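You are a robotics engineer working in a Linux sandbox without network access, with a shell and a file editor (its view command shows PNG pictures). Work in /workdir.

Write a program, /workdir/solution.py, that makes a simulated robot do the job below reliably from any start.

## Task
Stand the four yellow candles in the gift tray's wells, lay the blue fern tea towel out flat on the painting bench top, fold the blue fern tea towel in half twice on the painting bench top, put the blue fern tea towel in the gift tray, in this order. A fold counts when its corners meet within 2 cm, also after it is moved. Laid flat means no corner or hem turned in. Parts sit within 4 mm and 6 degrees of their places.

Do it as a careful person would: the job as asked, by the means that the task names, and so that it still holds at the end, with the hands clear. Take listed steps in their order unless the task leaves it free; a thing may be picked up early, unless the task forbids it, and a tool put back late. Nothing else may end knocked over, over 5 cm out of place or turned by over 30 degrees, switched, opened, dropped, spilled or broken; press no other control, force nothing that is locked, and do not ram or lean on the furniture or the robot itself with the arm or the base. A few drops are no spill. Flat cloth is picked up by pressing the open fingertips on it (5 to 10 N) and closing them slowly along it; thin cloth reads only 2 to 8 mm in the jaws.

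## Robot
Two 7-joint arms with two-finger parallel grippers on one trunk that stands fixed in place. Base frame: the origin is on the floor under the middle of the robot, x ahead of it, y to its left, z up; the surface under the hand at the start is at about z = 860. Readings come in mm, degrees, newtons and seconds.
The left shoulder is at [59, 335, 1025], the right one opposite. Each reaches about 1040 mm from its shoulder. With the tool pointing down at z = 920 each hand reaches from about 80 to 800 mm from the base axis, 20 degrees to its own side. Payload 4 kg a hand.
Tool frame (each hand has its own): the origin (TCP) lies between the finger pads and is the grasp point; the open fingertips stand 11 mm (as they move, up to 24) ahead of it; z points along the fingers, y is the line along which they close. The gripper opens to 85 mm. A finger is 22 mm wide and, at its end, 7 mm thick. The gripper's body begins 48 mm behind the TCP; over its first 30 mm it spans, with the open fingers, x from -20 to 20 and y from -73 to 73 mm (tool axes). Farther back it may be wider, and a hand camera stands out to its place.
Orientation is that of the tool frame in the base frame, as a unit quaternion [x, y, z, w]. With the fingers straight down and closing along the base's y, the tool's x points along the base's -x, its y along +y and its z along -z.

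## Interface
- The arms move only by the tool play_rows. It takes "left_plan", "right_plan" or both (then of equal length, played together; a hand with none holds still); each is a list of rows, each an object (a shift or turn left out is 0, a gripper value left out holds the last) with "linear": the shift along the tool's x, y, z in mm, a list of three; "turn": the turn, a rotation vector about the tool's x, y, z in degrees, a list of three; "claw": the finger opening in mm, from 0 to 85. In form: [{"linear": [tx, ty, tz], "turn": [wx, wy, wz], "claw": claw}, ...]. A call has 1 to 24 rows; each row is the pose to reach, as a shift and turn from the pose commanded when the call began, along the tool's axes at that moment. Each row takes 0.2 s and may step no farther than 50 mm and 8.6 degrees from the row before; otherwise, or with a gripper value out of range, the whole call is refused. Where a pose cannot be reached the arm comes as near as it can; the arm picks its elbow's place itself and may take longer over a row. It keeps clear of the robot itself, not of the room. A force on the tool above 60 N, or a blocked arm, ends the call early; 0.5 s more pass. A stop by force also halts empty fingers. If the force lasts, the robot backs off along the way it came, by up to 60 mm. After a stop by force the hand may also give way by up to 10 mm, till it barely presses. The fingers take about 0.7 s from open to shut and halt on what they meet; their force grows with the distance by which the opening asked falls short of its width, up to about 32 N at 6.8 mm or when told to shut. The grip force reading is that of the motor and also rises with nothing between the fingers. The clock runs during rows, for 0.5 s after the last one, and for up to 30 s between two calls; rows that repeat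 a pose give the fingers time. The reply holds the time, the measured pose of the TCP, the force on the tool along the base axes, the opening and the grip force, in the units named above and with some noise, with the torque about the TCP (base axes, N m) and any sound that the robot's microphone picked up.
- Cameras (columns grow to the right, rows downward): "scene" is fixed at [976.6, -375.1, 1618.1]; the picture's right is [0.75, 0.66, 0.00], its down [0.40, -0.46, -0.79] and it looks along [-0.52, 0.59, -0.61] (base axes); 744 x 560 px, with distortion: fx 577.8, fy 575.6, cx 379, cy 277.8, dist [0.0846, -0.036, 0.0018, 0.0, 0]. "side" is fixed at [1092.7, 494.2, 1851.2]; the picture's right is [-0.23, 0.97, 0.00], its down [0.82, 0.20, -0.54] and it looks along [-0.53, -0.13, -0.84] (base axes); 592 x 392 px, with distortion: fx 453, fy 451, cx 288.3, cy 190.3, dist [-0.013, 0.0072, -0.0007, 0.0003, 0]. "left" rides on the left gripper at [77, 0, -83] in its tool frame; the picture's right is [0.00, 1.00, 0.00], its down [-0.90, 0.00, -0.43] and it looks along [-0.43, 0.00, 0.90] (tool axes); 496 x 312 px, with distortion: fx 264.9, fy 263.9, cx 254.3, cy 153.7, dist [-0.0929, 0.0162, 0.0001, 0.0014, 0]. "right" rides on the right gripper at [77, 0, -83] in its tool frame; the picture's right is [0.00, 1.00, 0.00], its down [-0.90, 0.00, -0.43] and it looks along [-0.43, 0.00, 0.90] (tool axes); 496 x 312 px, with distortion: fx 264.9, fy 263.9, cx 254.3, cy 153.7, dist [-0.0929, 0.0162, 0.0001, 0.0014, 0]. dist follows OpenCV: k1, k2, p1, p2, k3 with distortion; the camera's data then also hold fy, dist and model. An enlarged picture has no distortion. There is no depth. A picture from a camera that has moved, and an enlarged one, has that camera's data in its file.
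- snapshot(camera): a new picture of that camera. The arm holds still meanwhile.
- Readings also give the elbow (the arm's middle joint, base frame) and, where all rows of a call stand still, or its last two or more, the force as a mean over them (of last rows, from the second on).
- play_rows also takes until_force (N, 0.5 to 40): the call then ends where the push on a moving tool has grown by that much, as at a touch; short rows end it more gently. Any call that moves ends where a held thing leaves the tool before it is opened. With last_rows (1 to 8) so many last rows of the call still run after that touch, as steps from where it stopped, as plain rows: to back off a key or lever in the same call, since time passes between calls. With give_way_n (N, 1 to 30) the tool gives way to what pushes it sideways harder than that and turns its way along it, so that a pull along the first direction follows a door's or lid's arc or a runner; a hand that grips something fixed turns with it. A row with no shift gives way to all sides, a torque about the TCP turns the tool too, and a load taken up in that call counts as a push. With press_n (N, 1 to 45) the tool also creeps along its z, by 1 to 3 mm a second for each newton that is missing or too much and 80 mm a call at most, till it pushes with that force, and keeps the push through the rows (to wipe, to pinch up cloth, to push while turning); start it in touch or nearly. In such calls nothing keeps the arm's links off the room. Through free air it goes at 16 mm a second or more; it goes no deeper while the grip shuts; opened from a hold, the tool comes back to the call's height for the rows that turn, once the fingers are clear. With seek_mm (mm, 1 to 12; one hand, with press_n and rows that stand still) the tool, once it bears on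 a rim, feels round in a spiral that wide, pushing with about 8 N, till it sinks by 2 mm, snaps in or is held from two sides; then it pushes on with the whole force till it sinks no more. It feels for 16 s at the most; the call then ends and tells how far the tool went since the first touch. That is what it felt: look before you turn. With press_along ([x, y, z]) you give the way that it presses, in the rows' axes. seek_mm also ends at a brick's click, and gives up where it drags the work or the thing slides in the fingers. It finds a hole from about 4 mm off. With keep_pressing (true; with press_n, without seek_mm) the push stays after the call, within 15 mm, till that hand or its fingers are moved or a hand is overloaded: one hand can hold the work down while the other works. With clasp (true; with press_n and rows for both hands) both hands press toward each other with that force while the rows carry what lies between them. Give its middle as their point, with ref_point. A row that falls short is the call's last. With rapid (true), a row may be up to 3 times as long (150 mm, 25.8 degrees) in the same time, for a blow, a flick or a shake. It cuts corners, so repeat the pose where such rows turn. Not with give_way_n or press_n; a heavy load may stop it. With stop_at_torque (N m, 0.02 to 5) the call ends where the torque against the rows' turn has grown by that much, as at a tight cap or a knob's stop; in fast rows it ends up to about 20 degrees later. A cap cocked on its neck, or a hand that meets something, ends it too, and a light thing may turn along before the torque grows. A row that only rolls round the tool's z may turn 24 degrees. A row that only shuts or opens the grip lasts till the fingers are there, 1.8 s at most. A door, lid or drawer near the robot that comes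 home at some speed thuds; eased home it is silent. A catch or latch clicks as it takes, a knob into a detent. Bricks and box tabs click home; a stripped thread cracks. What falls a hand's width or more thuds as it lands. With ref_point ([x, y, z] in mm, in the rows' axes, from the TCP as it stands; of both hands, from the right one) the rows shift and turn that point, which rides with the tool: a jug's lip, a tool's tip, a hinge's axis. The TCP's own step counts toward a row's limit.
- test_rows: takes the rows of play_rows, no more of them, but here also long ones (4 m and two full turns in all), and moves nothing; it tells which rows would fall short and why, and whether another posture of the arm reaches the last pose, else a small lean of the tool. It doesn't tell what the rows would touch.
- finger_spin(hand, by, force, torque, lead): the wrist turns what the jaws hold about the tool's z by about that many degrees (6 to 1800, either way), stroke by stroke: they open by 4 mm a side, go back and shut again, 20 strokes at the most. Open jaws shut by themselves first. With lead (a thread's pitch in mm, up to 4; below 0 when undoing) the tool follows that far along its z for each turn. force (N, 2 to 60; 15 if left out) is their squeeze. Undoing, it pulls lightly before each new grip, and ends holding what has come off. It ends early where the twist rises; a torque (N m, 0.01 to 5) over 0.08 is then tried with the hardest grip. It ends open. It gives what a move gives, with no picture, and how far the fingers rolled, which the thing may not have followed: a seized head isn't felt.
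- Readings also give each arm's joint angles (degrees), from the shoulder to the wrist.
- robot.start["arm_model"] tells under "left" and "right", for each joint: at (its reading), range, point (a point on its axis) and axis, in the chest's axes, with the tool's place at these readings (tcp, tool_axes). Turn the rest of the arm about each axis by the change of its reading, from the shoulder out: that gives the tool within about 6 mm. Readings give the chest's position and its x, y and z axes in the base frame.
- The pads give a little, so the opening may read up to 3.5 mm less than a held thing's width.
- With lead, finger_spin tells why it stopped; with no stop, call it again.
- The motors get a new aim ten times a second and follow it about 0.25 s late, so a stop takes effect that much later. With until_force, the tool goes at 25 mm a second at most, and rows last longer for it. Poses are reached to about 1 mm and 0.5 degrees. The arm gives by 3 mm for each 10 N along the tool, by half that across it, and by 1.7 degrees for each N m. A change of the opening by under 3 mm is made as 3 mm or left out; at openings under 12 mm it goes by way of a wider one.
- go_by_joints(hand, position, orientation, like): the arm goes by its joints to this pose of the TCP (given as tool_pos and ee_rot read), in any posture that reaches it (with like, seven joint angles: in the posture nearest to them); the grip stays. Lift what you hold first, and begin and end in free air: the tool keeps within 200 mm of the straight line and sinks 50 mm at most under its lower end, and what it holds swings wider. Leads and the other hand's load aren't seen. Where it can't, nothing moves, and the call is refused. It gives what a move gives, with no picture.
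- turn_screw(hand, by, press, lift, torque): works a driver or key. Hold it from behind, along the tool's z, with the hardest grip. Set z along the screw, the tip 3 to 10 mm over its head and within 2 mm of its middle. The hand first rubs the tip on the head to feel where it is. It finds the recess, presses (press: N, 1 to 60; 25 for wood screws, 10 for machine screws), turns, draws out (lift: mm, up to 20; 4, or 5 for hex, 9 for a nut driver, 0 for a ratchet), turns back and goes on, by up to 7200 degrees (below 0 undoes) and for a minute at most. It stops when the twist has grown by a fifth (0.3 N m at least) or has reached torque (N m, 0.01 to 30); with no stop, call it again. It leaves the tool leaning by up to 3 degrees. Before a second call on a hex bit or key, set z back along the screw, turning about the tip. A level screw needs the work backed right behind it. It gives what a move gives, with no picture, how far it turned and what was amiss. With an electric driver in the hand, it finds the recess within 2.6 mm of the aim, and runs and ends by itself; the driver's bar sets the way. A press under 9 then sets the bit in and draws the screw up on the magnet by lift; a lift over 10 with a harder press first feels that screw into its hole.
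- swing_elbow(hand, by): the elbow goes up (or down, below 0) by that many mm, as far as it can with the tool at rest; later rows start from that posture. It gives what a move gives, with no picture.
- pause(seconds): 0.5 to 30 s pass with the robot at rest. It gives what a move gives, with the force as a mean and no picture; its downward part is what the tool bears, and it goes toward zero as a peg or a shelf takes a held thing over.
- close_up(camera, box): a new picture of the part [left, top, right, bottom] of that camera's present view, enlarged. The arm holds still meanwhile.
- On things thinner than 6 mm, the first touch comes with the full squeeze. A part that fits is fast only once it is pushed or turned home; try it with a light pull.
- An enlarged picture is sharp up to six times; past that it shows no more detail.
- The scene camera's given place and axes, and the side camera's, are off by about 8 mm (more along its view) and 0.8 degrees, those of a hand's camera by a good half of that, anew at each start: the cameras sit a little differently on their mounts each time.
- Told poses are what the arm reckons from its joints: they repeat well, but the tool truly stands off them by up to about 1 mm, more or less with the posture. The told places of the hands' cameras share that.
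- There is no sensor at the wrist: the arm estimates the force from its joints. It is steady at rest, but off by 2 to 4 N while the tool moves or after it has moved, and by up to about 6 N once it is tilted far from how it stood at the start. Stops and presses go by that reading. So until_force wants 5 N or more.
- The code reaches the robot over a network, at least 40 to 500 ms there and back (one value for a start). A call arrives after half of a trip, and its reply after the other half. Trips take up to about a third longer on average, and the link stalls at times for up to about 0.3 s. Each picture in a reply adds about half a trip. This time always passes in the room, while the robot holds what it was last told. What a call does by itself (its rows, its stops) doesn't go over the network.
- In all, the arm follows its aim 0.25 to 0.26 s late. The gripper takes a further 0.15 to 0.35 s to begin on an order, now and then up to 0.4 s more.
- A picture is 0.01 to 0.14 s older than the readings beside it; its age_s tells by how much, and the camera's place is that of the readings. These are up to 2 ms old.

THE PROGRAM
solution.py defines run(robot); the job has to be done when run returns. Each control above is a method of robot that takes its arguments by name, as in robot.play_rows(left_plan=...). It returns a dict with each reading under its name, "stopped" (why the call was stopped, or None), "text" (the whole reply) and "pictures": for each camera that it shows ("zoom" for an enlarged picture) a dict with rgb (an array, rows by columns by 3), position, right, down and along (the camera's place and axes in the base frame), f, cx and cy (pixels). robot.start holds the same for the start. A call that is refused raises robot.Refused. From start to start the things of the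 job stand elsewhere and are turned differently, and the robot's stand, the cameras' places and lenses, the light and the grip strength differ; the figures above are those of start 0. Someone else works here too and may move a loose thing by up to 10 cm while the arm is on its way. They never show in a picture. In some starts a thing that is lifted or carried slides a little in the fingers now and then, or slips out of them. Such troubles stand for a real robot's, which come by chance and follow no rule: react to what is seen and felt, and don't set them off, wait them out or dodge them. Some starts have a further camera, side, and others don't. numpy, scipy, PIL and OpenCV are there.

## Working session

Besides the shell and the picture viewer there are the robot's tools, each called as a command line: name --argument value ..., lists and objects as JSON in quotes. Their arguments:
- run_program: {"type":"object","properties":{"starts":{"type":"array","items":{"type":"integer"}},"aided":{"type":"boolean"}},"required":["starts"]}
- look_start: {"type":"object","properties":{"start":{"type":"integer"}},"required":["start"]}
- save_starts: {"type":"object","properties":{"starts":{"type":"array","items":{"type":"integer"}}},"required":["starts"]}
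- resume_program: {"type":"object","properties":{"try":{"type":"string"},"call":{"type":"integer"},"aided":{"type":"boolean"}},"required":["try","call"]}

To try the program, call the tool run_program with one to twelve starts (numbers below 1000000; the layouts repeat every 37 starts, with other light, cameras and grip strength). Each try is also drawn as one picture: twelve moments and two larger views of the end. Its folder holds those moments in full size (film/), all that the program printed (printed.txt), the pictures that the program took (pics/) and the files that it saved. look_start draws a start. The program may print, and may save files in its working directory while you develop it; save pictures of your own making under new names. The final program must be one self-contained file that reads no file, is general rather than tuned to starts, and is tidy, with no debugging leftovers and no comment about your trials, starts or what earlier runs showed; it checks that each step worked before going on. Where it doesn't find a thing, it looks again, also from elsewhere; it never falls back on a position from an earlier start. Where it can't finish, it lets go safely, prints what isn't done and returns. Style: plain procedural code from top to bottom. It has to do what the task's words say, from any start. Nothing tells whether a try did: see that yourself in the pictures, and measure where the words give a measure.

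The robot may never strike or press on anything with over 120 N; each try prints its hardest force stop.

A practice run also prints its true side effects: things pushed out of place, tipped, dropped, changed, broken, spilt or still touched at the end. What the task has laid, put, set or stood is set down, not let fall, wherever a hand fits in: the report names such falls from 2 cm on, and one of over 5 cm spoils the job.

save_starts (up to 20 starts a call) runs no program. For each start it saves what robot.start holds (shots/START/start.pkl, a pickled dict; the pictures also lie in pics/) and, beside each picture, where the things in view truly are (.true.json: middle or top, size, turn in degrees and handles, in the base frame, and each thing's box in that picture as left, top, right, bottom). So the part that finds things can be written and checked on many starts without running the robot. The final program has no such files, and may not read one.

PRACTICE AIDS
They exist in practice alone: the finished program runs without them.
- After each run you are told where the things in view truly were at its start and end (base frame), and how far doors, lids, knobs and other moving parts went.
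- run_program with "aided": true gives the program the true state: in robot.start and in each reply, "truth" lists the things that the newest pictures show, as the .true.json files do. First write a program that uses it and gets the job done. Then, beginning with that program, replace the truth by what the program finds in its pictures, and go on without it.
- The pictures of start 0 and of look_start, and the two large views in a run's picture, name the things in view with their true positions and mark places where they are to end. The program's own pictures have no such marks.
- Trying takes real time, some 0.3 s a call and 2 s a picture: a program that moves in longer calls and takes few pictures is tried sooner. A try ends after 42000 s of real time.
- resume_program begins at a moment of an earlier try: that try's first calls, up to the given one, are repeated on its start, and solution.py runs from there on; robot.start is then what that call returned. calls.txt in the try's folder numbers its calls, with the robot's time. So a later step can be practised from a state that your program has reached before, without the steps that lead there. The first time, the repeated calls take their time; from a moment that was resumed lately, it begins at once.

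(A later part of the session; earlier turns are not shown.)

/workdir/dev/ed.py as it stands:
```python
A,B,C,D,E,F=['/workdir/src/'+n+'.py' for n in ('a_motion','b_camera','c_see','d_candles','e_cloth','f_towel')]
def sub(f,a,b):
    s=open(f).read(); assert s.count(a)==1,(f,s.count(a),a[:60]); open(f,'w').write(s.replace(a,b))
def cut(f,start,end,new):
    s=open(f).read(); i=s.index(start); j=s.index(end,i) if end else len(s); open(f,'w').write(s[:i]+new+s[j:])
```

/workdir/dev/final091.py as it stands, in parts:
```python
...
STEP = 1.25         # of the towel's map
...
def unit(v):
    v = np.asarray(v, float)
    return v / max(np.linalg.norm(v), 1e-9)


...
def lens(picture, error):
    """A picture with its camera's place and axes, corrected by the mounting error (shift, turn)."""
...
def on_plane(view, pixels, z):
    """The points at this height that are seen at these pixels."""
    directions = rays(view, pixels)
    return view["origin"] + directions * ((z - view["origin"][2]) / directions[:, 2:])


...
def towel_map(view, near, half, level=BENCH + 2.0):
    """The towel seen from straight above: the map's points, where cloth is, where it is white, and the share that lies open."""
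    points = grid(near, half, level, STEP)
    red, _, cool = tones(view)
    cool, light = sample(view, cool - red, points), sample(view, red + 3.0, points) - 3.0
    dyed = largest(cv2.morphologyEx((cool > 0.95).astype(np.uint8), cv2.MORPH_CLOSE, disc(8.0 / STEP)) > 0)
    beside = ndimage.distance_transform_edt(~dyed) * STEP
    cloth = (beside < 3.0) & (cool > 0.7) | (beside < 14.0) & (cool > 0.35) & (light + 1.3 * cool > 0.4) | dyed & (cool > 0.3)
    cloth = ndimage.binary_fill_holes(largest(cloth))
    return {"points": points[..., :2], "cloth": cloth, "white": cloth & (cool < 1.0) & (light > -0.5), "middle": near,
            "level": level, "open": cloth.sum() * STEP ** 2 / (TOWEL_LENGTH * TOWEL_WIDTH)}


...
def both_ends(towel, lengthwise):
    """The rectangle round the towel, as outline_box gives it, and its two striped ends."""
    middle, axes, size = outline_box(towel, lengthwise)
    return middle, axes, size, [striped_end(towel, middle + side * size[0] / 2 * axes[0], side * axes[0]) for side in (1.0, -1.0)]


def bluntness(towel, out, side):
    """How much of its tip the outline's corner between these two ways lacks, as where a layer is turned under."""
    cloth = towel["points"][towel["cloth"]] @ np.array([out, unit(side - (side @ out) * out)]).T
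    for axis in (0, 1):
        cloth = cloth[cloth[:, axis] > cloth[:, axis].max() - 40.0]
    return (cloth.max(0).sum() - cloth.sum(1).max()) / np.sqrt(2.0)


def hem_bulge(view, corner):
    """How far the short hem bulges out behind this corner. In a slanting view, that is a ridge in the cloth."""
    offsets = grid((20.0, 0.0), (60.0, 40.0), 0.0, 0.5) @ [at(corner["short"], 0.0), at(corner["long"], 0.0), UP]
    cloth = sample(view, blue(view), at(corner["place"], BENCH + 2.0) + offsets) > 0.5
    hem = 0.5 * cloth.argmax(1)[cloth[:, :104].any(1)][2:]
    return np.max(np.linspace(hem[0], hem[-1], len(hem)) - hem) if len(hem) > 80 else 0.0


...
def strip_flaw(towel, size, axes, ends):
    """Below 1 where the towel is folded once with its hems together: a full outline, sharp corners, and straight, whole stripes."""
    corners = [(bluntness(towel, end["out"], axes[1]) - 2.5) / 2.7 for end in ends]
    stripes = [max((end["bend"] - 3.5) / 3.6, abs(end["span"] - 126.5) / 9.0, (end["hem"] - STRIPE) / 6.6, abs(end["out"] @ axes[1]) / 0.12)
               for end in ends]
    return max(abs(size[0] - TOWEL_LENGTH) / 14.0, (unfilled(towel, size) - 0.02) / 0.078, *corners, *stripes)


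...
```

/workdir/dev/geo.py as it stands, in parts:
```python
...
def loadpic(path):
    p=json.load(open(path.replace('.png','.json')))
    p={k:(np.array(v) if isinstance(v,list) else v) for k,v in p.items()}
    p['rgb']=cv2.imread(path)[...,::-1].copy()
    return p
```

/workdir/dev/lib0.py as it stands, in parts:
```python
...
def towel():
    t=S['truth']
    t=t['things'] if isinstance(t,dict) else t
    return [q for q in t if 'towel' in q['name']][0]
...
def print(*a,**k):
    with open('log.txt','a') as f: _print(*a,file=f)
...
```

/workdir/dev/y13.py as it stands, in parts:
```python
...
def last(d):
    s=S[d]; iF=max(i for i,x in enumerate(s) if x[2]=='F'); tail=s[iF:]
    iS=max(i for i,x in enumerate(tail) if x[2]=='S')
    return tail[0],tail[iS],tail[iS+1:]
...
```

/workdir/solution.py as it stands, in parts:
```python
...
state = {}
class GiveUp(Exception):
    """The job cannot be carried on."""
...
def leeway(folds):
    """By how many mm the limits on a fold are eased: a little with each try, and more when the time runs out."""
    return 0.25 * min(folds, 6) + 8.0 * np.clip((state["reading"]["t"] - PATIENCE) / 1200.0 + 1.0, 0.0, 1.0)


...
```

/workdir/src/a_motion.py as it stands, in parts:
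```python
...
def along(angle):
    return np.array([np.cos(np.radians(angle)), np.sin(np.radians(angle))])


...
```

```bash
cd /workdir && sed -n 420,745p src/f_towel.py
```

```text
def lay_down(robot, paths, way, level):
    """Follow the paths to the end of a fold, let go, and wipe the hem flat. Returns the lines that were wiped."""
    move(robot, paths, speed=150.0)
    check_hold(list(paths))
    lines = {hand: (pose_of(hand)[0][:2], way) for hand in paths}
    grip(robot, list(paths), 30.0)
    iron(robot, lines, level, WIPE)
    return lines


def corner_near(robot, hand, place):
    """The place of the flat corner that this hand's camera sees near this one."""
    corners = towel_corners(towel_map(snapshot(robot, hand), place, 110.0))
    return next((corner["place"] for corner in corners if corner["score"] > 0.5 and np.linalg.norm(corner["place"] - place) < 60.0), place)


def fold_lengthwise(robot, towel, near, far):
    """With both hands, draw the towel nearer and fold its near long hem onto the far one. Returns the strip's middle and its way."""
    near, far = (np.array([corner["place"] for corner in pair]) for pair in (near, far))
    half = np.linalg.norm(near[0] - near[1]) / 2 - 22.0

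    def beside(hem, offset):
        way = unit(hem[0] - hem[1])
        middle = hem.mean(0) + offset * along(heading(way) - 90.0)
        return {hand: (middle + SIDE[hand] * half * way, heading(SIDE[hand] * way)) for hand in HANDS}

    ahead = unit((far - near).sum(0))
    holds = {hand: (*start, 1.5 * ahead) for hand, start in beside(near, 14.0).items()}
    pinch(robot, holds, towel)
    move(robot, {hand: to(at(hold[0], BENCH + 30.0)) for hand, hold in holds.items()}, speed=120.0)
    half = max(draw_taut(robot, 2 * half + 26.0) / 2, half + 2.0)       # the middle of a slack hem flops back
    far = far - max(far[:, 0].min() - state["edge"] - 165.0, GATHER) * ahead
    starts = beside(far, PLEAT - TOWEL_WIDTH)
    move(robot, over_arc(starts, beside(far, -PLEAT), ahead, BENCH + 13.0, 80.0, ARC[:3]), speed=120.0)
    check_hold(HANDS)
    expected = far + 10.0 * ahead
    far = np.array([corner_near(robot, hand, place) for hand, place in zip(HANDS, expected)])
    # A pleat that has drawn the far hem nearer than expected is a deep one, and its own hem reaches farther.
    aim = far + np.outer(np.clip(0.7 * (far - expected) @ ahead, -14.0, 14.0), ahead)
    lay_down(robot, over_arc(starts, beside(aim, -PLEAT), ahead, BENCH + 13.0, 80.0, ARC[3:]), ahead, BENCH + 2.0)
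    return far.mean(0) - TOWEL_WIDTH / 4 * ahead, unit(far[0] - far[1])


def unfold(robot, middle, axes, size):
    """Lay the strip out again by the top layer of its far side, where its hems are."""
    lay(robot, {hand: ((middle + [SIDE[hand] * (size[0] / 2 - 22.0), size[1] / 2 - 32.0] @ axes, heading(SIDE[hand] * axes[0]), 0.0),
                       90.0 - heading(axes[0])) for hand in HANDS})


def fold_across(robot, towel, first, second):
    """Fold the strip's first end onto its second. Returns the middle and the way to the open end."""
    point, way = first["place"] - 14.0 * first["out"], second["out"]
    end = second["place"] - (GATHER + PLEAT + 6.5) * way + [2.0, 0.0]
    hand = min(HANDS, key=lambda hand: np.linalg.norm([point, end] - SHOULDER[hand][:2], axis=1).max())
    side = 90.0 * np.sign(way[1])
    start = point, heading(-first["out"]) - side
    pinch(robot, {hand: (*start, -2.4 * first["out"])}, towel)
    arc = over_arc({hand: start}, {hand: (end, heading(way) - side)}, way, BENCH + 16.0, 120.0, ARC)[hand]
    if reading(hand, "finger_gap") > FOUR_LAYERS:
        move(robot, {other(hand): stand_by(other(hand), max(point, end, key=lambda place: -SIDE[hand] * place[1]))}, idle=other(hand))
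        move(robot, {hand: arc[0]}, speed=150.0)
    if reading(hand, "finger_gap") <= FOUR_LAYERS:
        move(robot, {hand: to(at(point, BENCH + 8.0), None, 0.0)}, speed=150.0)
        raise Setback("the pleat does not hold both layers")
    end = lay_down(robot, {hand: arc[1:]}, way, BENCH + 5.0)[hand][0]
    rise(robot, [hand], 40.0)
    iron(robot, {hand: (end + (TOWEL_WIDTH / 4 - 13.0) * along(heading(way) - side), way)}, BENCH + 6.0, FLATTEN)
    return end + (PLEAT - TOWEL_LENGTH / 4) * way, way


def scoop_place(near):
    """The hand, and the point of the bench's edge near this one, with which the towel is best taken by its faces."""
    wells, _, across = tray_axes()
    plans = []
    for hand in HANDS:
        for y in near[1] + np.arange(-400.0, 400.0, 10.0):
            point = np.array([state["edge"], y, BENCH])
            wrist = point - WRIST_TO_TIP * tool_axes(0.0, SCOOP)[:, 2]
            if from_wells(point) > 225.0 and reachable(hand, point, SCOOP, 270.0) and np.linalg.norm(wrist - SHOULDER[other(hand)]) > 190.0:
                far = max(np.linalg.norm(wells + 120.0 * across - SHOULDER[hand]) - 650.0, 0.0)
                plans.append((abs(y - near[1]) + 3.0 * far + 40.0 * (hand != state["tray hand"]), hand, point[:2]))
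    return min(plans, key=lambda plan: plan[0])[1:]


def slide(robot, hand, towel, point, way, stop, turn):
    """Press on this point of the folded towel, whose open end is that way, and slide it to the stop with this turn."""
    yaw = min((near_yaw(hand, point, heading(side * way)) for side in (1.0, -1.0)),
              key=lambda yaw: max(abs(yaw - azimuth(hand, point)), abs(yaw + turn - azimuth(hand, stop))))
    hover(robot, {hand: (point, yaw, 0.0)}, 85.0)
    check_unmoved(robot, hand, towel, point)
    move(robot, {hand: [on_cloth(hand, (point, yaw, 0.0), towel["level"] - BENCH + height) for height in (15.0, -10.0)]})
    keep(robot.play_rows(**{hand + "_plan": [{}] * 4}, press_n=5.0))
    level = pose_of(hand)[0][2]
    path = [to(at(point + 0.6 * (stop - point), level), yaw + turn, 0.0), to(at(stop, level))]
    move(robot, {hand: path}, speed=70.0, within=30.0, press_n=5.0)


def scoop(robot, hand, point):
    """Pass one finger under the end that hangs over the edge at this point, raise it, and shut the other on it."""
    yaw = min((90.0, -90.0), key=lambda yaw: abs(wrap(yaw - azimuth(hand, point))))
    fingers = tool_axes(yaw, SCOOP)[:, 2]
    upward = np.array([-fingers[2], 0.0, fingers[0]])

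    def lower_tip(back, height, claw):
        return to(at(point - [back, 0.0], BENCH + height) + 13.0 * (claw / 85.0) ** 3 * fingers + claw / 2 * upward, yaw, SCOOP, claw)

    come_to(robot, hand, lower_tip(65.0, 90.0, 85.0), point)
    move(robot, {hand: [lower_tip(60.0, -44.0, 85.0), lower_tip(25.0, -44.0, 85.0)]}, speed=150.0)
    move(robot, {hand: [lower_tip(2.0, -44.0, 85.0), *(lower_tip(2.0, -2.0, claw) for claw in (85.0, 70.0, 55.0, 40.0, 24.0))]}, speed=50.0)
    grip(robot, [hand], 0.0)
    check_hold([hand])


def lift(robot, hand):
    """Raise the scooped towel till it hangs over the bench, and see that all its layers are held."""
    tip, yaw, _ = pose_of(hand)
    move(robot, {hand: [to(at(tip + [10.0, 0.0, 0.0], BENCH + 70.0)), to(at(tip + [65.0, 0.0, 0.0], BENCH + 170.0), yaw, SCOOP / 2),
                        to(at(tip + [115.0, 0.0, 0.0], BENCH + 260.0), yaw, 0.0)]}, speed=150.0)
    check_hold([hand])
    view = snapshot(robot, hand)
    if blue(view).sum(1).max() > 0.6 * view["matrix"][0, 0]:
        raise Setback("a layer of the towel hangs out")


def towel_goal():
    """The middle of the towel's place in the tray, and the way along it."""
    wells, row, across = tray_axes()
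    return (wells + 120.0 * across)[:2], row[:2]


def tray_moved(view, finger_row):
    """Whether a candle's top is missing from its place, of those that neither the towel nor the fingers hide."""
    red, _, cool = tones(view)
    wrong = ((cool - red < 0.3) & (yellow(view) < 0.5)).astype(np.float32)
    wrong[int(finger_row):] = 0.0
    return any(sample(view, wrong, grid(well, 8.0, TRAY_FLOOR + CANDLE_LENGTH, 2.0)).mean() > 0.7 for well in state["wells"])


def set_down(robot, hand, goal, way, yaw, floor):
    """Lay the hanging towel on this floor with its middle at the goal, drawing it against this way, and let go."""
    end = goal - (TOWEL_LENGTH / 4 - OVERHANG - 8.0) * way
    lean = next((lean for lean in (40.0, 30.0, 20.0) if reachable(hand, at(end - 32.0 * way, floor), lean * way, 270.0)), 10.0)
    trail = [to(at(goal + ahead * way, floor + height), yaw, 0.0) for ahead, height in ((165.0, 173.0), (110.0, 128.0))]
    down = [to(at(end + ahead * way, floor + height), yaw, lean * way) for ahead, height in ((90.0, 70.0), (30.0, 32.0), (0.0, 14.0))]
    move(robot, {hand: trail + down}, speed=100.0)
    grip(robot, [hand], 20.0)
    clear = end - 32.0 * way
    attempt(move, robot, {hand: [to(at(clear, floor + 45.0)), to(at(clear, BENCH + 120.0), yaw, 0.0)]}, speed=100.0)


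def turn_over(robot, hand):
    """Turn the hanging towel round, and lay it on the bench with its other side up. Returns its middle."""
    tip, yaw, _ = pose_of(hand)
    goal = np.array([state["edge"] + 115.0, tip[1]])
    move(robot, {hand: to(at(goal + [165.0, 0.0], BENCH + 250.0), yaw + 180.0, 0.0)}, speed=150.0)
    check_hold([hand])
    set_down(robot, hand, goal, along(0.0), yaw + 180.0, BENCH)
    return goal


def put_in_tray(robot, hand):
    """Draw the hanging towel over the tray's far rim into its place."""
    turn = pose_of(hand)[1]
    for _ in range(3):
        goal, row = towel_goal()
        yaw = turn + heading(row)
        move(robot, {hand: to(at(goal + 165.0 * row, BENCH + 250.0), yaw, 0.0)}, speed=150.0)
        check_hold([hand])
        if not tray_moved(snapshot(robot, hand), state["finger row"][hand]):
            break
        look_at_tray(robot, hand, laden=True)
    else:
        raise Setback("the tray is not where it was seen")
    set_down(robot, hand, goal, row, yaw, TRAY_FLOOR)


def unfilled(towel, size):
    """The share of the rectangle round the towel that is bare."""
    return 1.0 - towel["open"] * TOWEL_LENGTH * TOWEL_WIDTH / size.prod()


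def strip_flaw(towel, size, axes, ends):
    """Below 1 where the towel is folded once with its hems together: a full outline, sharp corners, and straight, whole stripes."""
    corners = [(bluntness(towel, end["out"], axes[1]) - 2.5) / 2.7 for end in ends]
    stripes = [max((end["bend"] - 3.5) / 3.6, abs(end["span"] - 126.5) / 9.0, (end["hem"] - STRIPE) / 6.6, abs(end["out"] @ axes[1]) / 0.12)
               for end in ends]
    return max(abs(size[0] - TOWEL_LENGTH) / 14.0, (unfilled(towel, size) - 0.02) / 0.078, *corners, *stripes)


def corner_gap(towel, size, end, hem_side):
    """An estimate, in mm, of the widest gap between the corners of the twice folded towel, whose long hems are at that angle.

    Layers that do not lie true make it longer or wider, bend or double the stripe, or put the top fern off the middle."""
    axes = np.array([end["out"], along(heading(end["out"]) + hem_side)])
    white, cloth = ((towel["points"][towel[kind]] - end["place"]) @ axes.T for kind in ("white", "cloth"))
    fern, hems = white[(white[:, 0] < -42.0) & (np.abs(white[:, 1]) < 56.0)], cloth[cloth[:, 0] > -30.0, 1]
    if not len(fern) or not len(hems):
        return np.inf
    depth, aside = fern.mean(0)
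    printed_at = 64.0 if depth < -113.0 else 70.5       # from the long hem: the ferns point two ways
    excess = np.maximum([size[0] - 188.0, 183.0 - size[0], size[1] - 130.0, end["bend"] - 3.5, end["span"] - 129.0, 124.0 - end["span"],
                         unfilled(towel, size) - 0.06], 0.0) * [1.6, 2.0, 1.6, 3.6, 1.3, 2.0, 400.0]
    return np.linalg.norm([9.3, 0.9 * (np.percentile(hems, 99.5) - aside - printed_at), 1.5 * (end["hem"] - 22.0), *excess])


def corner_height(robot, middle, size, way, hem_side):
    """How high the folded towel's corners stand, by their outline in a slanting view across it."""
    sides = [way, along(heading(way) + hem_side)]
    corner = at(middle + size / 2 @ sides, BENCH)
    beside, beyond = sorted(sides, key=lambda side: abs(side[1]))
    hand = min(HANDS, key=lambda hand: np.linalg.norm(corner[:2] - 400.0 * beyond - SHOULDER[hand][:2]))
    target = corner + 12.0 * UP
    come_to(robot, hand, viewpoint(hand, target, 300.0, heading(-beyond), aslant=64.0), target, 150.0)
    view = close_up(robot, hand, target, 60.0)
    upright = grid((-2.0, 20.0), (20.0, 25.0), 0.0, 0.5)
    cloth = sample(view, blue(view), corner + upright @ [at(beside, 0.0), UP, UP]) > 0.5
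    return upright[largest(cloth), 1].max(initial=0.0)


def fold_strip(robot, near, way, allowed):
    """Fold the once folded towel again. Returns its middle and the way to its open end, or None where it has to be spread anew."""
    for _ in range(4):
        towel = look_at_towel(robot, state["towel hand"], near, 400.0, BENCH + 3.0)
        near, axes, size, ends = both_ends(towel, way)
        if strip_flaw(towel, size, axes, ends) > allowed:
            print("Spreading the towel again: its hems do not lie together.")
            break
        first, second = sorted(ends, key=lambda end: from_wells(end["place"]))
        try:
            if from_wells(first["place"]) > 148.0:
                return fold_across(robot, towel, first, second)
            point = second["place"] - 45.0 * second["out"]
            stop = point + (175.0 - from_wells(first["place"])) * second["out"]
            slide(robot, state["towel hand"], towel, point, second["out"], stop, 0.0)
        except Setback as setback:
            print("Beginning the second fold again:", setback)
            if holding():
                allowed = 0.0       # the pleat has shifted the layers, and a fold would hide that
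            put_cloth_down(robot)
    if abs(size[0] - TOWEL_LENGTH) < 25.0 and abs(axes[0][0]) < 0.3:
        unfold(robot, near, axes, size)
    return None


def leeway(folds):
    """By how many mm the limits on a fold are eased: a little with each try, and more when the time runs out."""
    return 0.25 * min(folds, 6) + 8.0 * np.clip((state["reading"]["t"] - PATIENCE) / 1200.0 + 1.0, 0.0, 1.0)


def pack_towel(robot):
    """Spread the towel, fold it twice and put it in the tray. What it looks like after each step decides the next one."""
    stage, folds, nudges = "crumpled", 0, 0
    while state["reading"]["t"] < PATIENCE + 300.0:
        try:
            if stage in ("crumpled", "spoilt"):
                flat, stage = lay_flat(robot, 2 * (stage == "spoilt")), "crumpled"
                packet, folds = fold_strip(robot, *fold_lengthwise(robot, *flat), 1.0 + 0.23 * min(leeway(folds), 2.5)), folds + 1
                if packet is None:
                    stage = "spoilt"
                    continue
                (near, way), stage, nudges = packet, "folded", 0
                hem_side, turned = 90.0 * np.sign(state["tray side"][1]), False
            if stage == "in the tray":
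                towel = look_at_towel(robot, state["tray hand"], near, 330.0, TRAY_FLOOR + 6.0)
            else:
                towel = look_at_towel(robot, state["towel hand"], near, 300.0, BENCH + 5.0)
            near, (way, _), size = outline_box(towel, way)
            point = near + (TOWEL_LENGTH / 2 - size[0] / 2 - OVERHANG - INSET) * way
            goal, row = towel_goal()
            gap = corner_gap(towel, size, striped_end(towel, near + size[0] / 2 * way, way), hem_side)
            neat = gap < (45.0 if stage == "at the edge" else 16.0) + leeway(folds)
            if neat and stage == "folded":
                height = corner_height(robot, near, size, way, hem_side)
                raised = np.hypot(gap, height) > 20.5 + leeway(folds)
                print("The towel is folded; its corners seem %.0f mm apart and %.0f mm high." % (gap, height))
            if not neat or raised and turned or nudges > 7:
                print("Folding again: the towel is %s, with its corners about %.0f mm apart." % (stage, gap))
                stage = "spoilt"
            elif stage == "in the tray":
                turn = wrap(heading(-row) - heading(way))
                if np.linalg.norm(near - goal) < 12.0 + 4.0 * nudges and abs(turn) < 6.0 + 2.0 * nudges:
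                    print("%s its corners seem %.0f mm apart." % ("The towel is in the tray;" if gap < 20.0 else "Not done:", gap))
                    return
                nudges += 1
                slide(robot, state["tray hand"], towel, near, way, goal, turn)
                near, way = goal, -row
            elif stage == "folded" or abs(point[0] - INSET - state["edge"]) > 4.0 + 2.0 * nudges or abs(way[1]) > 0.08 + 0.04 * nudges:
                hand, stop = scoop_place(point)
                turn, nudges = wrap(180.0 - heading(way)), nudges + 1
                slide(robot, hand, towel, point, way, stop + [INSET, 0.0], turn)
                near, way, stage = stop + [60.0, 0.0], along(180.0 - turn / 4), "at the edge"       # it may lag in the turn
            else:
                hand, nudges = scoop_place(point)[0], nudges + 1
                scoop(robot, hand, np.array([state["edge"], point[1]]))
                stage = "spoilt"        # until it has been laid down
                lift(robot, hand)
                if raised:      # a corner that stands up lies flat once it is at the bottom
                    near, stage, nudges, hem_side, turned = turn_over(robot, hand), "folded", 0, -hem_side, True
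                else:
                    put_in_tray(robot, hand)
                    near, way, stage, nudges = towel_goal()[0], -towel_goal()[1], "in the tray", 0
        except Setback as setback:
            print("Taking up the towel again:", setback)
            put_cloth_down(robot)
    raise GiveUp("its folds would not hold")


def run(robot):
    keep(robot.start)
    learn_lenses(robot)
    undone = "the candles are not all in their wells, and the towel is not folded and in the tray"
    try:
        unwind_wrists(robot)
        persist(survey, robot)
        persist(share_out, robot)
        stand_candles(robot)
        undone = "the towel is not folded and in the tray"
        persist(find_room, robot)
        pack_towel(robot)
        undone = "the candles are no longer all in their wells"
        stand_candles(robot)
    except (GiveUp, Setback, robot.Refused) as trouble:
        print("Not done: %s (%s)." % (undone, trouble))
        if "place" in state:
            put_cloth_down(robot)
    attempt(rise, robot, HANDS, 200.0)
```

```bash
cd /workdir && cat dev/y13.py && cat dev/smoke4.py && cat dev/res091.py && sed -n 1,80p src/a_motion.py && grep -n "def tones" -A14 src/*.py && grep -n "def sample" -A10 src/*.py
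```

```text
exec(open('/workdir/dev/off.py').read())
import pickle
S={}
for k in ('073','074','090','091'): S.update(pickle.load(open('/workdir/dev/seq_%s.pkl'%k,'rb')))
def last(d):
    s=S[d]; iF=max(i for i,x in enumerate(s) if x[2]=='F'); tail=s[iF:]
    iS=max(i for i,x in enumerate(tail) if x[2]=='S')
    return tail[0],tail[iS],tail[iS+1:]
def top(f,half,step,level=862.):
    v=lens(loadpic(f),np.zeros(6)); H,W=v['rgb'].shape[:2]; c=on_plane(v,[[W/2,H/2]],level)[0]
    return np.ascontiguousarray(sample(v,v['rgb'],grid(c,half,level,step))[::-1,::-1])
if __name__=='__main__':
    rows=[]
    for d in [d for d in S if '090' in d]:
        F,St,P=last(d)
        ims=[top(F[1],(150,215),1.9),top(St[1],(150,215),1.9),top(P[0][1],(150,110),1.9),top(P[-1][1],(150,150),1.9,878.)]
        rows.append(lab(np.hstack(ims),d[-3:]))
    save(rows,2)
exec(open('/workdir/dev/smoke.py').read().split("for d in sys.argv")[0])
P=[o for o in pickle.load(open('/workdir/dev/p2.pkl','rb')) if '073_start226' in o['d'] or '073_start222' in o['d']]
import itertools
def mp(f,level):
    v=lens(loadpic(f),np.zeros(6)); c=on_plane(v,[[v['rgb'].shape[1]/2,v['rgb'].shape[0]/2]],BENCH)[0][:2]; t=towel_map(v,c,(200,260),level); t['middle']=t['points'][t['cloth']].mean(0); return t
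for n,thin in ((222,0),(226,0),(222,1),(222,2)):
    d='runs/073_start%d'%n; Q=[o for o in P if o['d']==d]; k=max(i for i,o in enumerate(Q) if o['first']); Q=Q[k:]
    st=pickle.load(open('/workdir/shots/%d/start.pkl'%(n%37),'rb'))
    L=open(d+'/log.txt').read(); pl=np.array(ast.literal_eval(re.search(r'room (\[.*\])',L).group(1)))
    T=json.load(open(glob.glob('/workdir/shots/%d/**/*scene.true.json'%(n%37),recursive=True)[0])); T=T if isinstance(T,list) else T.get('things',T)
    X,Y,_=[t for t in T if 'bench top' in t['name'] and 'top' in t][0]['top']
    rb=Mock(st,st['pictures']['left']); state.clear(); keep(st); learn_lenses(rb); unwind_wrists(rb)
    apart=np.clip(Y+27,355,627)
    state.update({'edge':pl[0]-160,'place':pl,'tried':[],'tray side':np.array([0,1.,0]),'room':{1.:min(apart-200,330),-1.:-280.},'towel hand':'right','tray hand':'left' if Y>0 else 'right',
      'finger row':{h:190 for h in HANDS},'wells':np.array([[X-295+k*58.5,Y+27,RACK] for k in (-1.5,-.5,.5,1.5)]),'towel':np.array([[X-300,Y-600,870.]])})
    Z=[Q[0]['strip']]*(1+(thin>0))+[o['f'] for o in Q]
    def look_at_towel(robot,hand,near,distance=470.,level=BENCH+2):
        if not Z: raise Done
        come_to(robot,hand,viewpoint(hand,at(near,level),distance),near,150.)
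        return mp(Z.pop(0),level)
    calls=[0]
    def lay_flat(robot,s):
        calls[0]+=1
        if calls[0]>1: raise GiveUp('respread')
        c=lambda x,y:{'place':pl+[x,y]}
        return None,[c(-110,190),c(-110,-190)],[c(140,190),c(140,-190)]
    check_unmoved=lambda *a:None; tray_moved=lambda *a:False; corner_height=lambda *a:8.; corner_near=lambda r,h,p:p+[-8.,0]
    lift=lambda *a:None
    if '_rd' not in globals(): _rd=reading
    cnt=[0]
    def reading(h,name):
        import inspect
        if thin and name=='finger_gap' and inspect.stack()[1].function=='fold_across':
            cnt[0]+=1
            if cnt[0]>=thin: return 2.8
        return _rd(h,name)
    try: pack_towel(rb); print(n,'end',rb.rows)
    except Done: print(n,'ran out',rb.rows)
    except GiveUp as e: print(n,e)
import numpy as np
from itertools import combinations
R={333:([[351,740,876],[357,740,873],[356,736,885],[350,738,878]],(445,795),(445,797)),
334:([[394,-15,875],[397,-13,873],[392,-12,881],[392,1,877]],(484,41),(495,47)),
336:([[448,33,892],[460,55,877],[456,36,873],[462,34,873]],(541,95),(541,95)),
341:([[507,282,873],[510,278,873],[505,280,876],[511,282,879]],(592,347),(595,347)),
349:([[401,188,876],[403,187,874],[407,181,890],[404,183,874]],(495,241),(494,248)),
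354:([[405,486,875],[408,484,885],[415,494,873],[411,495,876]],(496,552),(495,548)),
359:([[364,739,881],[363,737,877],[364,735,876],[368,740,874]],(455,794),(445,797)),
363:([[407,492,873],[409,492,877],[415,485,891],[417,486,891]],(499,548),(495,548)),
365:([[458,431,882],[457,426,876],[454,427,875],[453,431,873]],(545,488),(545,497)),
369:([[407,392,879],[404,385,877],[406,383,876],[405,384,874]],(495,444),(495,447))}
for n,(q,m,t) in R.items():
    q=np.array(q,float)
    print(n,'3D %.1f'%max(np.linalg.norm(a-b) for a,b in combinations(q,2)),'plan %.1f'%max(np.linalg.norm((a-b)[:2]) for a,b in combinations(q,2)),'towel off %.0f'%np.linalg.norm(np.subtract(m,t)))
"""Stand four candles in the gift tray's wells; spread the tea towel, fold it twice and put it in the tray.

All is found with the hand cameras. Lengths are in mm and angles in degrees, in the base frame.
"""
from itertools import combinations

import cv2
import numpy as np
from scipy import ndimage
from scipy.optimize import least_squares
from scipy.spatial.transform import Rotation

HANDS = ("left", "right")
SHOULDER = {"left": np.array([60.0, 330.0, 1025.0]), "right": np.array([60.0, -330.0, 1025.0])}
SIDE = {"left": 1.0, "right": -1.0}
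UPPER_ARM, FOREARM, WRIST_TO_TIP = 420.8, 314.4, 333.5
TIP = 24.0          # the shut fingertips stand this far ahead of the TCP
REACH = 716.0       # shoulder to wrist, with a margin
EYE = np.array([77.0, 0.0, -83.0])      # the hand camera, in the axes of its tool
FINGER_DEPTH = 119.9     # from the hand camera to the open fingertips' inner corners, along its view
SLACK = np.array([18.0, 18.0, 6.0, 2.5, 2.5, 2.5])      # of a hand camera on its mount, in mm and degrees
UP = np.array([0.0, 0.0, 1.0])

BENCH = 860.0
TRAY_FLOOR, RACK, TRAY_RIM = BENCH + 12.0, BENCH + 24.0, BENCH + 34.0      # the rack is the strip with the wells
WELL_RADIUS, WELL_PITCH = 19.0, 58.5
CANDLE_RADIUS, CANDLE_LENGTH = 17.5, 60.0

TOWEL_LENGTH, TOWEL_WIDTH = 380.0, 250.0
STRIPE = 20.5       # from a short hem to the middle of its white stripe
STRIPES_APART = 332.0
PLEAT = 32.0        # from the fingertips to the hem that they hold
GATHER = 12.0       # a pinch draws the rest of the cloth this far toward the hem
FOUR_LAYERS = 4.15      # the least opening on a pleat in the doubled towel
OVERHANG = 30.0     # of the folded towel over the bench's edge, where it is taken by its faces
INSET = 13.0        # from that edge to the fingers that slide it there
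SCOOP = np.array([50.0, 0.0])       # the fingers' lean for that
PATIENCE = 6200.0       # seconds, after which the towel is not spread anew
STEP = 1.25         # of the towel's map

state = {}


class GiveUp(Exception):
    """The job cannot be carried on."""


class Setback(Exception):
    """A step went wrong and has to be begun again."""


def attempt(step, *arguments, **options):
    """Take a step that only tidies up, as far as it goes."""
    try:
        step(*arguments, **options)
    except Setback as setback:
        print("Cut short:", setback)


# ---------------------------------------------------------------- poses and motion
# A pose is (tip, yaw, tilt): the point between the shut fingertips, the heading of the
# hand's camera side, and the lean of the fingers from straight down as an (x, y) vector.

def unit(v):
    v = np.asarray(v, float)
    return v / max(np.linalg.norm(v), 1e-9)


def heading(v):
    return float(np.degrees(np.arctan2(v[1], v[0])))


def along(angle):
    return np.array([np.cos(np.radians(angle)), np.sin(np.radians(angle))])


def wrap(angle):
    return (angle + 180.0) % 360.0 - 180.0


src/c_see.py:4:def tones(view):
src/c_see.py-5-    """Each pixel's red, green and blue as logarithms, less those of the wood in the same picture."""
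src/c_see.py-6-    colour = np.log(cv2.GaussianBlur(view["rgb"].astype(np.float32), (0, 0), 0.6) + 8.0)
src/c_see.py-7-    warmth = colour[..., 0] - colour[..., 2]
src/c_see.py-8-    wood = (warmth > 0.35) & (warmth < 1.0) & (colour[..., 0] > 4.5) & (colour[..., 0] - colour[..., 1] < 0.45)
src/c_see.py-9-    usual = np.median(colour[wood], 0) if wood.sum() > 500 else np.log([188.0, 150.0, 100.0])
src/c_see.py-10-    return np.moveaxis(colour - usual.astype(np.float32), -1, 0)
src/c_see.py-11-
src/c_see.py-12-
src/c_see.py-13-def yellow(view):
src/c_see.py-14-    red, green, cool = tones(view)
src/c_see.py-15-    return ((green - cool > 0.33) & (red - green < 0.2) & (red > -1.1)).astype(np.float32)
src/c_see.py-16-
src/c_see.py-17-
src/c_see.py-18-def blue(view):
src/b_camera.py:47:def sample(view, image, points):
src/b_camera.py-48-    """What the image of this view holds at a grid of points; 0 outside the picture."""
src/b_camera.py-49-    pixels = np.clip(project(view, points), -9.0, 9999.0).astype(np.float32)
src/b_camera.py-50-    return cv2.remap(image, pixels[..., 0], pixels[..., 1], cv2.INTER_LINEAR)
src/b_camera.py-51-
src/b_camera.py-52-
src/b_camera.py-53-def viewpoint(hand, target, distance, yaw=0.0, claw=85.0, aslant=0.0):
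src/b_camera.py-54-    """A waypoint from which the hand's camera sees the target clear of the fingers: from above, or aslant from its own side."""
src/b_camera.py-55-    for extra in np.arange(0.0, 60.0, 3.0):
src/b_camera.py-56-        slant = extra * along(azimuth(hand, target)) - aslant * along(yaw)
src/b_camera.py-57-        tilt = 17.0 * along(yaw) + slant
```

```bash
cd /workdir && cat > /tmp/add_gate.py <<'EOF'
exec(open('/workdir/dev/ed.py').read())
sub(E,'''    """The towel seen from straight above: the map's points, where cloth is, where it is white, and the share that lies open."""''',
'''    """The towel seen from straight above: the map's points, their tone, where cloth is, where it is white, and the share that is open."""''')
sub(E,'''            "level": level, "open": cloth.sum()''','''            "tone": cool + light, "level": level, "open": cloth.sum()''')
sub(E,'''def hem_bulge(view, corner):''','''def shadow(towel, out, side):
    """The dark area, in square mm, inside the corner between these two ways, as a hem that stands up casts it."""
    cloth = towel["points"][towel["cloth"]] @ np.array([out, unit(side - (side @ out) * out)]).T
    insets = cloth[cloth[:, 0] > cloth[:, 0].max() - 40.0].max(0) - cloth
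    tone = towel["tone"][towel["cloth"]]
    return np.sum((tone < np.median(tone) - 0.42) & np.all((insets > [3.0, 11.0]) & (insets < 40.0), axis=1)) * STEP ** 2


def hem_bulge(view, corner):''')
sub(F,'''a full outline, sharp corners, and straight, whole stripes."""
    corners = [(bluntness(towel, end["out"], axes[1]) - 2.5) / 2.7 for end in ends]''','''a full outline, sharp and flat corners, straight and whole stripes."""
    corners = [max((bluntness(towel, end["out"], axes[1]) - 2.5) / 2.7, shadow(towel, end["out"], axes[1]) / 45.0) for end in ends]''')
EOF
python3 /tmp/add_gate.py && cat src/[a-y]*.py > solution.py && awk 'length>140{print FILENAME": "FNR": "length}' solution.py; diff dev/final091.py solution.py; timeout 300 python3 dev/smoke4.py; cat dev/off.py | head -20
```

```text
863c863
<     """The towel seen from straight above: the map's points, where cloth is, where it is white, and the share that lies open."""
---
>     """The towel seen from straight above: the map's points, their tone, where cloth is, where it is white, and the share that is open."""
872c872
<             "level": level, "open": cloth.sum() * STEP ** 2 / (TOWEL_LENGTH * TOWEL_WIDTH)}
---
>             "tone": cool + light, "level": level, "open": cloth.sum() * STEP ** 2 / (TOWEL_LENGTH * TOWEL_WIDTH)}
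1004a1005,1012
> def shadow(towel, out, side):
>     """The dark area, in square mm, inside the corner between these two ways, as a hem that stands up casts it."""
>     cloth = towel["points"][towel["cloth"]] @ np.array([out, unit(side - (side @ out) * out)]).T
>     insets = cloth[cloth[:, 0] > cloth[:, 0].max() - 40.0].max(0) - cloth
>     tone = towel["tone"][towel["cloth"]]
>     return np.sum((tone < np.median(tone) - 0.42) & np.all((insets > [3.0, 11.0]) & (insets < 40.0), axis=1)) * STEP ** 2
> 
> 
1662,1663c1670,1671
<     """Below 1 where the towel is folded once with its hems together: a full outline, sharp corners, and straight, whole stripes."""
<     corners = [(bluntness(towel, end["out"], axes[1]) - 2.5) / 2.7 for end in ends]
---
>     """Below 1 where the towel is folded once with its hems together: a full outline, sharp and flat corners, straight and whole stripes."""
>     corners = [max((bluntness(towel, end["out"], axes[1]) - 2.5) / 2.7, shadow(towel, end["out"], axes[1]) / 45.0) for end in ends]
The towel is folded; its corners seem 11 mm apart and 8 mm high.
Folding again: the towel is in the tray, with its corners about 19 mm apart.
222 respread
The towel is folded; its corners seem 12 mm apart and 8 mm high.
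The towel is in the tray; its corners seem 11 mm apart.
226 end 610
Beginning the second fold again: the pleat does not hold both layers
Spreading the towel again: its hems do not lie together.
222 respread
Beginning the second fold again: the pleat does not hold both layers
Spreading the towel again: its hems do not lie together.
222 respread
import sys; sys.path.insert(0,"/workdir/dev")
import glob,json,sys,os,numpy as np,cv2
src=''.join(open(f).read() for f in sorted(glob.glob('/workdir/src/[a-y]*.py')))
exec(compile(src,'src','exec'),globals())
def loadpic(path):
    p=json.load(open(path.replace('.png','.json')))
    p['rgb']=cv2.imread(path)[...,::-1].copy(); return p
from mont import mont
def pics(d,suffix=''): return [f for f in sorted(glob.glob(d+'/pics/*'+suffix+'.png')) if '/000_' not in f]
def lab(i,t):
    i=np.ascontiguousarray(i); cv2.putText(i,t,(3,14),0,0.45,(0,0,0),3);cv2.putText(i,t,(3,14),0,0.45,(255,255,0),1); return i
def save(ims,cols,w=None,f='/workdir/view/a.png'): cv2.imwrite(f,mont(ims,cols,w)[...,::-1])
```

```bash
cd /workdir && for d in runs/09[01]_start*; do echo "== $d $(grep -c 'Spreading the towel again: its hems' $d/printed.txt) $(grep -c 'Folding again' $d/printed.txt) t=$(tail -1 $d/calls.txt | cut -c1-40)"; grep -E "corners seem" $d/printed.txt | tail -3; done; ls -ld --time-style=full-iso runs/08[5-9]* runs/09* | awk '{print $7,$9}' | cut -c1-8,19- | tail -50
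```

```text
== runs/090_start298 0 6 t=1746 4087.2 s snapshot
The towel is folded; its corners seem 14 mm apart and 14 mm high.
The towel is in the tray; its corners seem 14 mm apart.
== runs/090_start302 0 1 t=772 1873.6 s snapshot
The towel is folded; its corners seem 13 mm apart and 12 mm high.
The towel is in the tray; its corners seem 14 mm apart.
== runs/090_start304 0 1 t=477 1142.7 s snapshot
The towel is folded; its corners seem 16 mm apart and 12 mm high.
The towel is in the tray; its corners seem 14 mm apart.
== runs/090_start307 0 1 t=453 977.8 s snapshot
The towel is folded; its corners seem 14 mm apart and 13 mm high.
The towel is in the tray; its corners seem 12 mm apart.
== runs/090_start309 0 0 t=295 643.8 s snapshot
The towel is folded; its corners seem 10 mm apart and 12 mm high.
The towel is in the tray; its corners seem 11 mm apart.
== runs/090_start311 0 1 t=986 2304.8 s snapshot
The towel is folded; its corners seem 17 mm apart and 12 mm high.
The towel is in the tray; its corners seem 15 mm apart.
== runs/090_start313 0 0 t=426 1008.5 s snapshot
The towel is folded; its corners seem 14 mm apart and 10 mm high.
The towel is in the tray; its corners seem 14 mm apart.
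== runs/090_start315 0 5 t=1546 3697.3 s snapshot
The towel is folded; its corners seem 11 mm apart and 12 mm high.
The towel is in the tray; its corners seem 12 mm apart.
== runs/090_start318 0 0 t=302 687.4 s snapshot
The towel is folded; its corners seem 10 mm apart and 8 mm high.
The towel is in the tray; its corners seem 10 mm apart.
== runs/090_start323 0 1 t=647 1622.8 s snapshot
The towel is folded; its corners seem 11 mm apart and 12 mm high.
The towel is in the tray; its corners seem 11 mm apart.
== runs/090_start327 0 3 t=713 1943.1 s snapshot
The towel is folded; its corners seem 11 mm apart and 16 mm high.
The towel is in the tray; its corners seem 12 mm apart.
== runs/090_start330 0 4 t=1341 3093.6 s snapshot
The towel is folded; its corners seem 16 mm apart and 10 mm high.
The towel is in the tray; its corners seem 13 mm apart.
== runs/091_start333 2 0 t=475 1196.3 s snapshot
The towel is folded; its corners seem 15 mm apart and 10 mm high.
The towel is in the tray; its corners seem 12 mm apart.
== runs/091_start334 0 0 t=350 792.5 s snapshot
The towel is folded; its corners seem 15 mm apart and 8 mm high.
The towel is in the tray; its corners seem 12 mm apart.
== runs/091_start336 2 1 t=1393 3231.4 s snapshot
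The towel is folded; its corners seem 13 mm apart and 12 mm high.
The towel is in the tray; its corners seem 15 mm apart.
== runs/091_start341 0 0 t=258 509.6 s snapshot
The towel is folded; its corners seem 12 mm apart and 8 mm high.
The towel is in the tray; its corners seem 12 mm apart.
== runs/091_start349 0 2 t=582 1398.9 s snapshot
The towel is folded; its corners seem 13 mm apart and 10 mm high.
The towel is in the tray; its corners seem 12 mm apart.
== runs/091_start354 8 1 t=1944 5191.7 s snapshot
The towel is folded; its corners seem 14 mm apart and 12 mm high.
The towel is in the tray; its corners seem 13 mm apart.
== runs/091_start359 0 1 t=393 984.4 s snapshot
The towel is folded; its corners seem 11 mm apart and 12 mm high.
The towel is in the tray; its corners seem 12 mm apart.
== runs/091_start363 4 1 t=935 2594.6 s snapshot
The towel is folded; its corners seem 15 mm apart and 14 mm high.
The towel is in the tray; its corners seem 13 mm apart.
== runs/091_start365 1 2 t=656 1552.5 s snapshot
The towel is folded; its corners seem 17 mm apart and 13 mm high.
The towel is folded; its corners seem 10 mm apart and 12 mm high.
The towel is in the tray; its corners seem 12 mm apart.
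== runs/091_start369 0 0 t=265 583.2 s snapshot
The towel is folded; its corners seem 11 mm apart and 11 mm high.
The towel is in the tray; its corners seem 11 mm apart.
19:25:04 runs/085_start112
19:29:30 runs/086_start112
19:34:35 runs/087_start112
19:39:32 runs/088_start112
19:44:17 runs/089_start112
00:28:08 runs/090_start298
21:54:51 runs/090_start302
21:08:57 runs/090_start304
21:05:23 runs/090_start307
20:46:11 runs/090_start309
22:08:24 runs/090_start311
21:07:20 runs/090_start313
23:54:53 runs/090_start315
20:35:26 runs/090_start318
21:33:45 runs/090_start323
21:46:12 runs/090_start327
23:04:37 runs/090_start330
02:37:33 runs/091_start333
02:20:04 runs/091_start334
04:44:52 runs/091_start336
01:59:40 runs/091_start341
02:52:01 runs/091_start349
07:18:57 runs/091_start354
02:28:20 runs/091_start359
04:07:47 runs/091_start363
03:01:37 runs/091_start365
02:05:44 runs/091_start369
```

```bash
cd /workdir && for d in runs/09[01]_start*; do awk -v d=$d '/The towel is folded/{ if(prev!="") print d": "prev" => "$0; prev=$0; next } {if(prev!="" ){ split(prev,a," "); h=sqrt(a[8]^2+a[12]^2); if(h>20.4) print d": "prev" -> "$0;} prev=""}' $d/printed.txt; done
cat > /tmp/chk.py <<'EOF'
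exec(open('/workdir/dev/y13.py').read().split("if __name__")[0])
from multiprocessing import Pool
def one(d):
    F,St,P=last(d)
    v=lens(loadpic(St[1]),np.zeros(6)); H,W=v['rgb'].shape[:2]; c=on_plane(v,[[W/2,H/2]],863.)[0]
    m=towel_map(v,c[:2],(130,240),863.); mid,ax,size,ends=both_ends(m,along(90.))
    return d[-12:],round(strip_flaw(m,size,ax,ends),2),[round(shadow(m,e['out'],ax[1])) for e in ends]
if __name__=='__main__':
    for r in Pool(2).map(one,[d for d in S if '09' in d[:9]]): print(r)
EOF
timeout 300 python3 /tmp/chk.py
```

```text
runs/090_start311: The towel is folded; its corners seem 17 mm apart and 12 mm high. -> The towel is in the tray; its corners seem 15 mm apart.
runs/091_start363: The towel is folded; its corners seem 15 mm apart and 14 mm high. -> The towel is in the tray; its corners seem 13 mm apart.
runs/091_start365: The towel is folded; its corners seem 17 mm apart and 13 mm high. -> Folding again: the towel is in the tray, with its corners about 25 mm apart.
('090_start298', np.float64(0.58), [0, 0])
('090_start302', np.float64(0.7), [0, 0])
('090_start304', np.float64(1.69), [0, 0])
('090_start307', np.float64(0.68), [0, 0])
('090_start309', np.float64(0.38), [0, 0])
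('090_start311', np.float64(0.81), [0, 0])
('090_start313', np.float64(0.45), [0, 0])
('090_start315', np.float64(3.33), [0, 150])
('090_start318', np.float64(0.44), [0, 0])
('090_start323', np.float64(0.59), [0, 0])
('090_start327', np.float64(0.52), [0, 0])
('090_start330', np.float64(1.2), [47, 0])
('091_start333', np.float64(0.31), [0, 0])
('091_start334', np.float64(0.7), [0, 0])
('091_start336', np.float64(1.84), [83, 16])
('091_start341', np.float64(0.92), [0, 0])
('091_start349', np.float64(0.62), [0, 0])
('091_start354', np.float64(0.56), [0, 0])
('091_start359', np.float64(0.72), [0, 0])
('091_start363', np.float64(0.55), [0, 0])
('091_start365', np.float64(0.58), [0, 0])
('091_start369', np.float64(0.42), [0, 0])
```

```bash
cd /workdir && python3 - <<'EOF'
exec(open('/workdir/dev/ed.py').read())
sub(F,'raised = np.hypot(gap, height) > 20.5 + leeway(folds)','raised = np.hypot(gap, height) > 18.5 + leeway(folds)')
EOF
cat src/[a-y]*.py > dev/final092.py; grep -n "def keep" -A14 dev/final092.py; grep -n "except " dev/final092.py; grep -n "def persist" -A12 dev/final092.py; grep -ln "time\.time\|time\.monotonic" dev/*.py src/* runs/*/solution.py 2>/dev/null | head
```

```text
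122:def keep(reply):
123-    """Note a reply's readings as the newest."""
124-    if "left_tool_pos" in reply:
125-        state["reading"] = reply
126-    return reply
127-
128-
129-def reading(hand, name):
130-    return np.array(state["reading"][hand + "_" + name], float)
131-
132-
133-def tool_frame(hand):
134-    return reading(hand, "tool_pos"), Rotation.from_quat(reading(hand, "ee_rot")).as_matrix()
135-
136-
56:    except Setback as setback:
193:        except robot.Refused as refusal:
241:        except robot.Refused:
252:        except Setback as setback:
848:        except Setback as setback:
1454:        except Setback as setback:
1722:        except Setback as setback:
1789:        except Setback as setback:
1809:    except (GiveUp, Setback, robot.Refused) as trouble:
247:def persist(step, robot):
248-    """Take a step that only looks round. Where an arm falls short in it, untwist both and begin again."""
249-    for _ in range(2):
250-        try:
251-            return step(robot)
252-        except Setback as setback:
253-            print("Looking round again:", setback)
254-            for hand in HANDS:
255-                attempt(untwist, robot, hand)
256-    return step(robot)
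257-
258-
259-def rise(robot, hands, height):
dev/c5.py
dev/dbg.py
dev/k2.py
dev/lib0.py
runs/005_start11/solution.py
runs/005_start15/solution.py
runs/005_start21/solution.py
runs/005_start30/solution.py
runs/006_start4/solution.py
runs/007_start4/solution.py
```

```bash
cd /workdir && cp dev/final092.py solution.py && cat >> solution.py <<'EOF'


import time
_began, _keep = time.time(), keep


def keep(reply):
    _keep(reply)
    if (time.time() - _began > 11600.0 or state["reading"]["t"] > 2950.0) and not state.get("late"):
        state["late"] = True
        raise GiveUp("cut off by the practice deadline")
    return reply
EOF
python3 -c "import solution; print('imports')"
```

```text
imports
```

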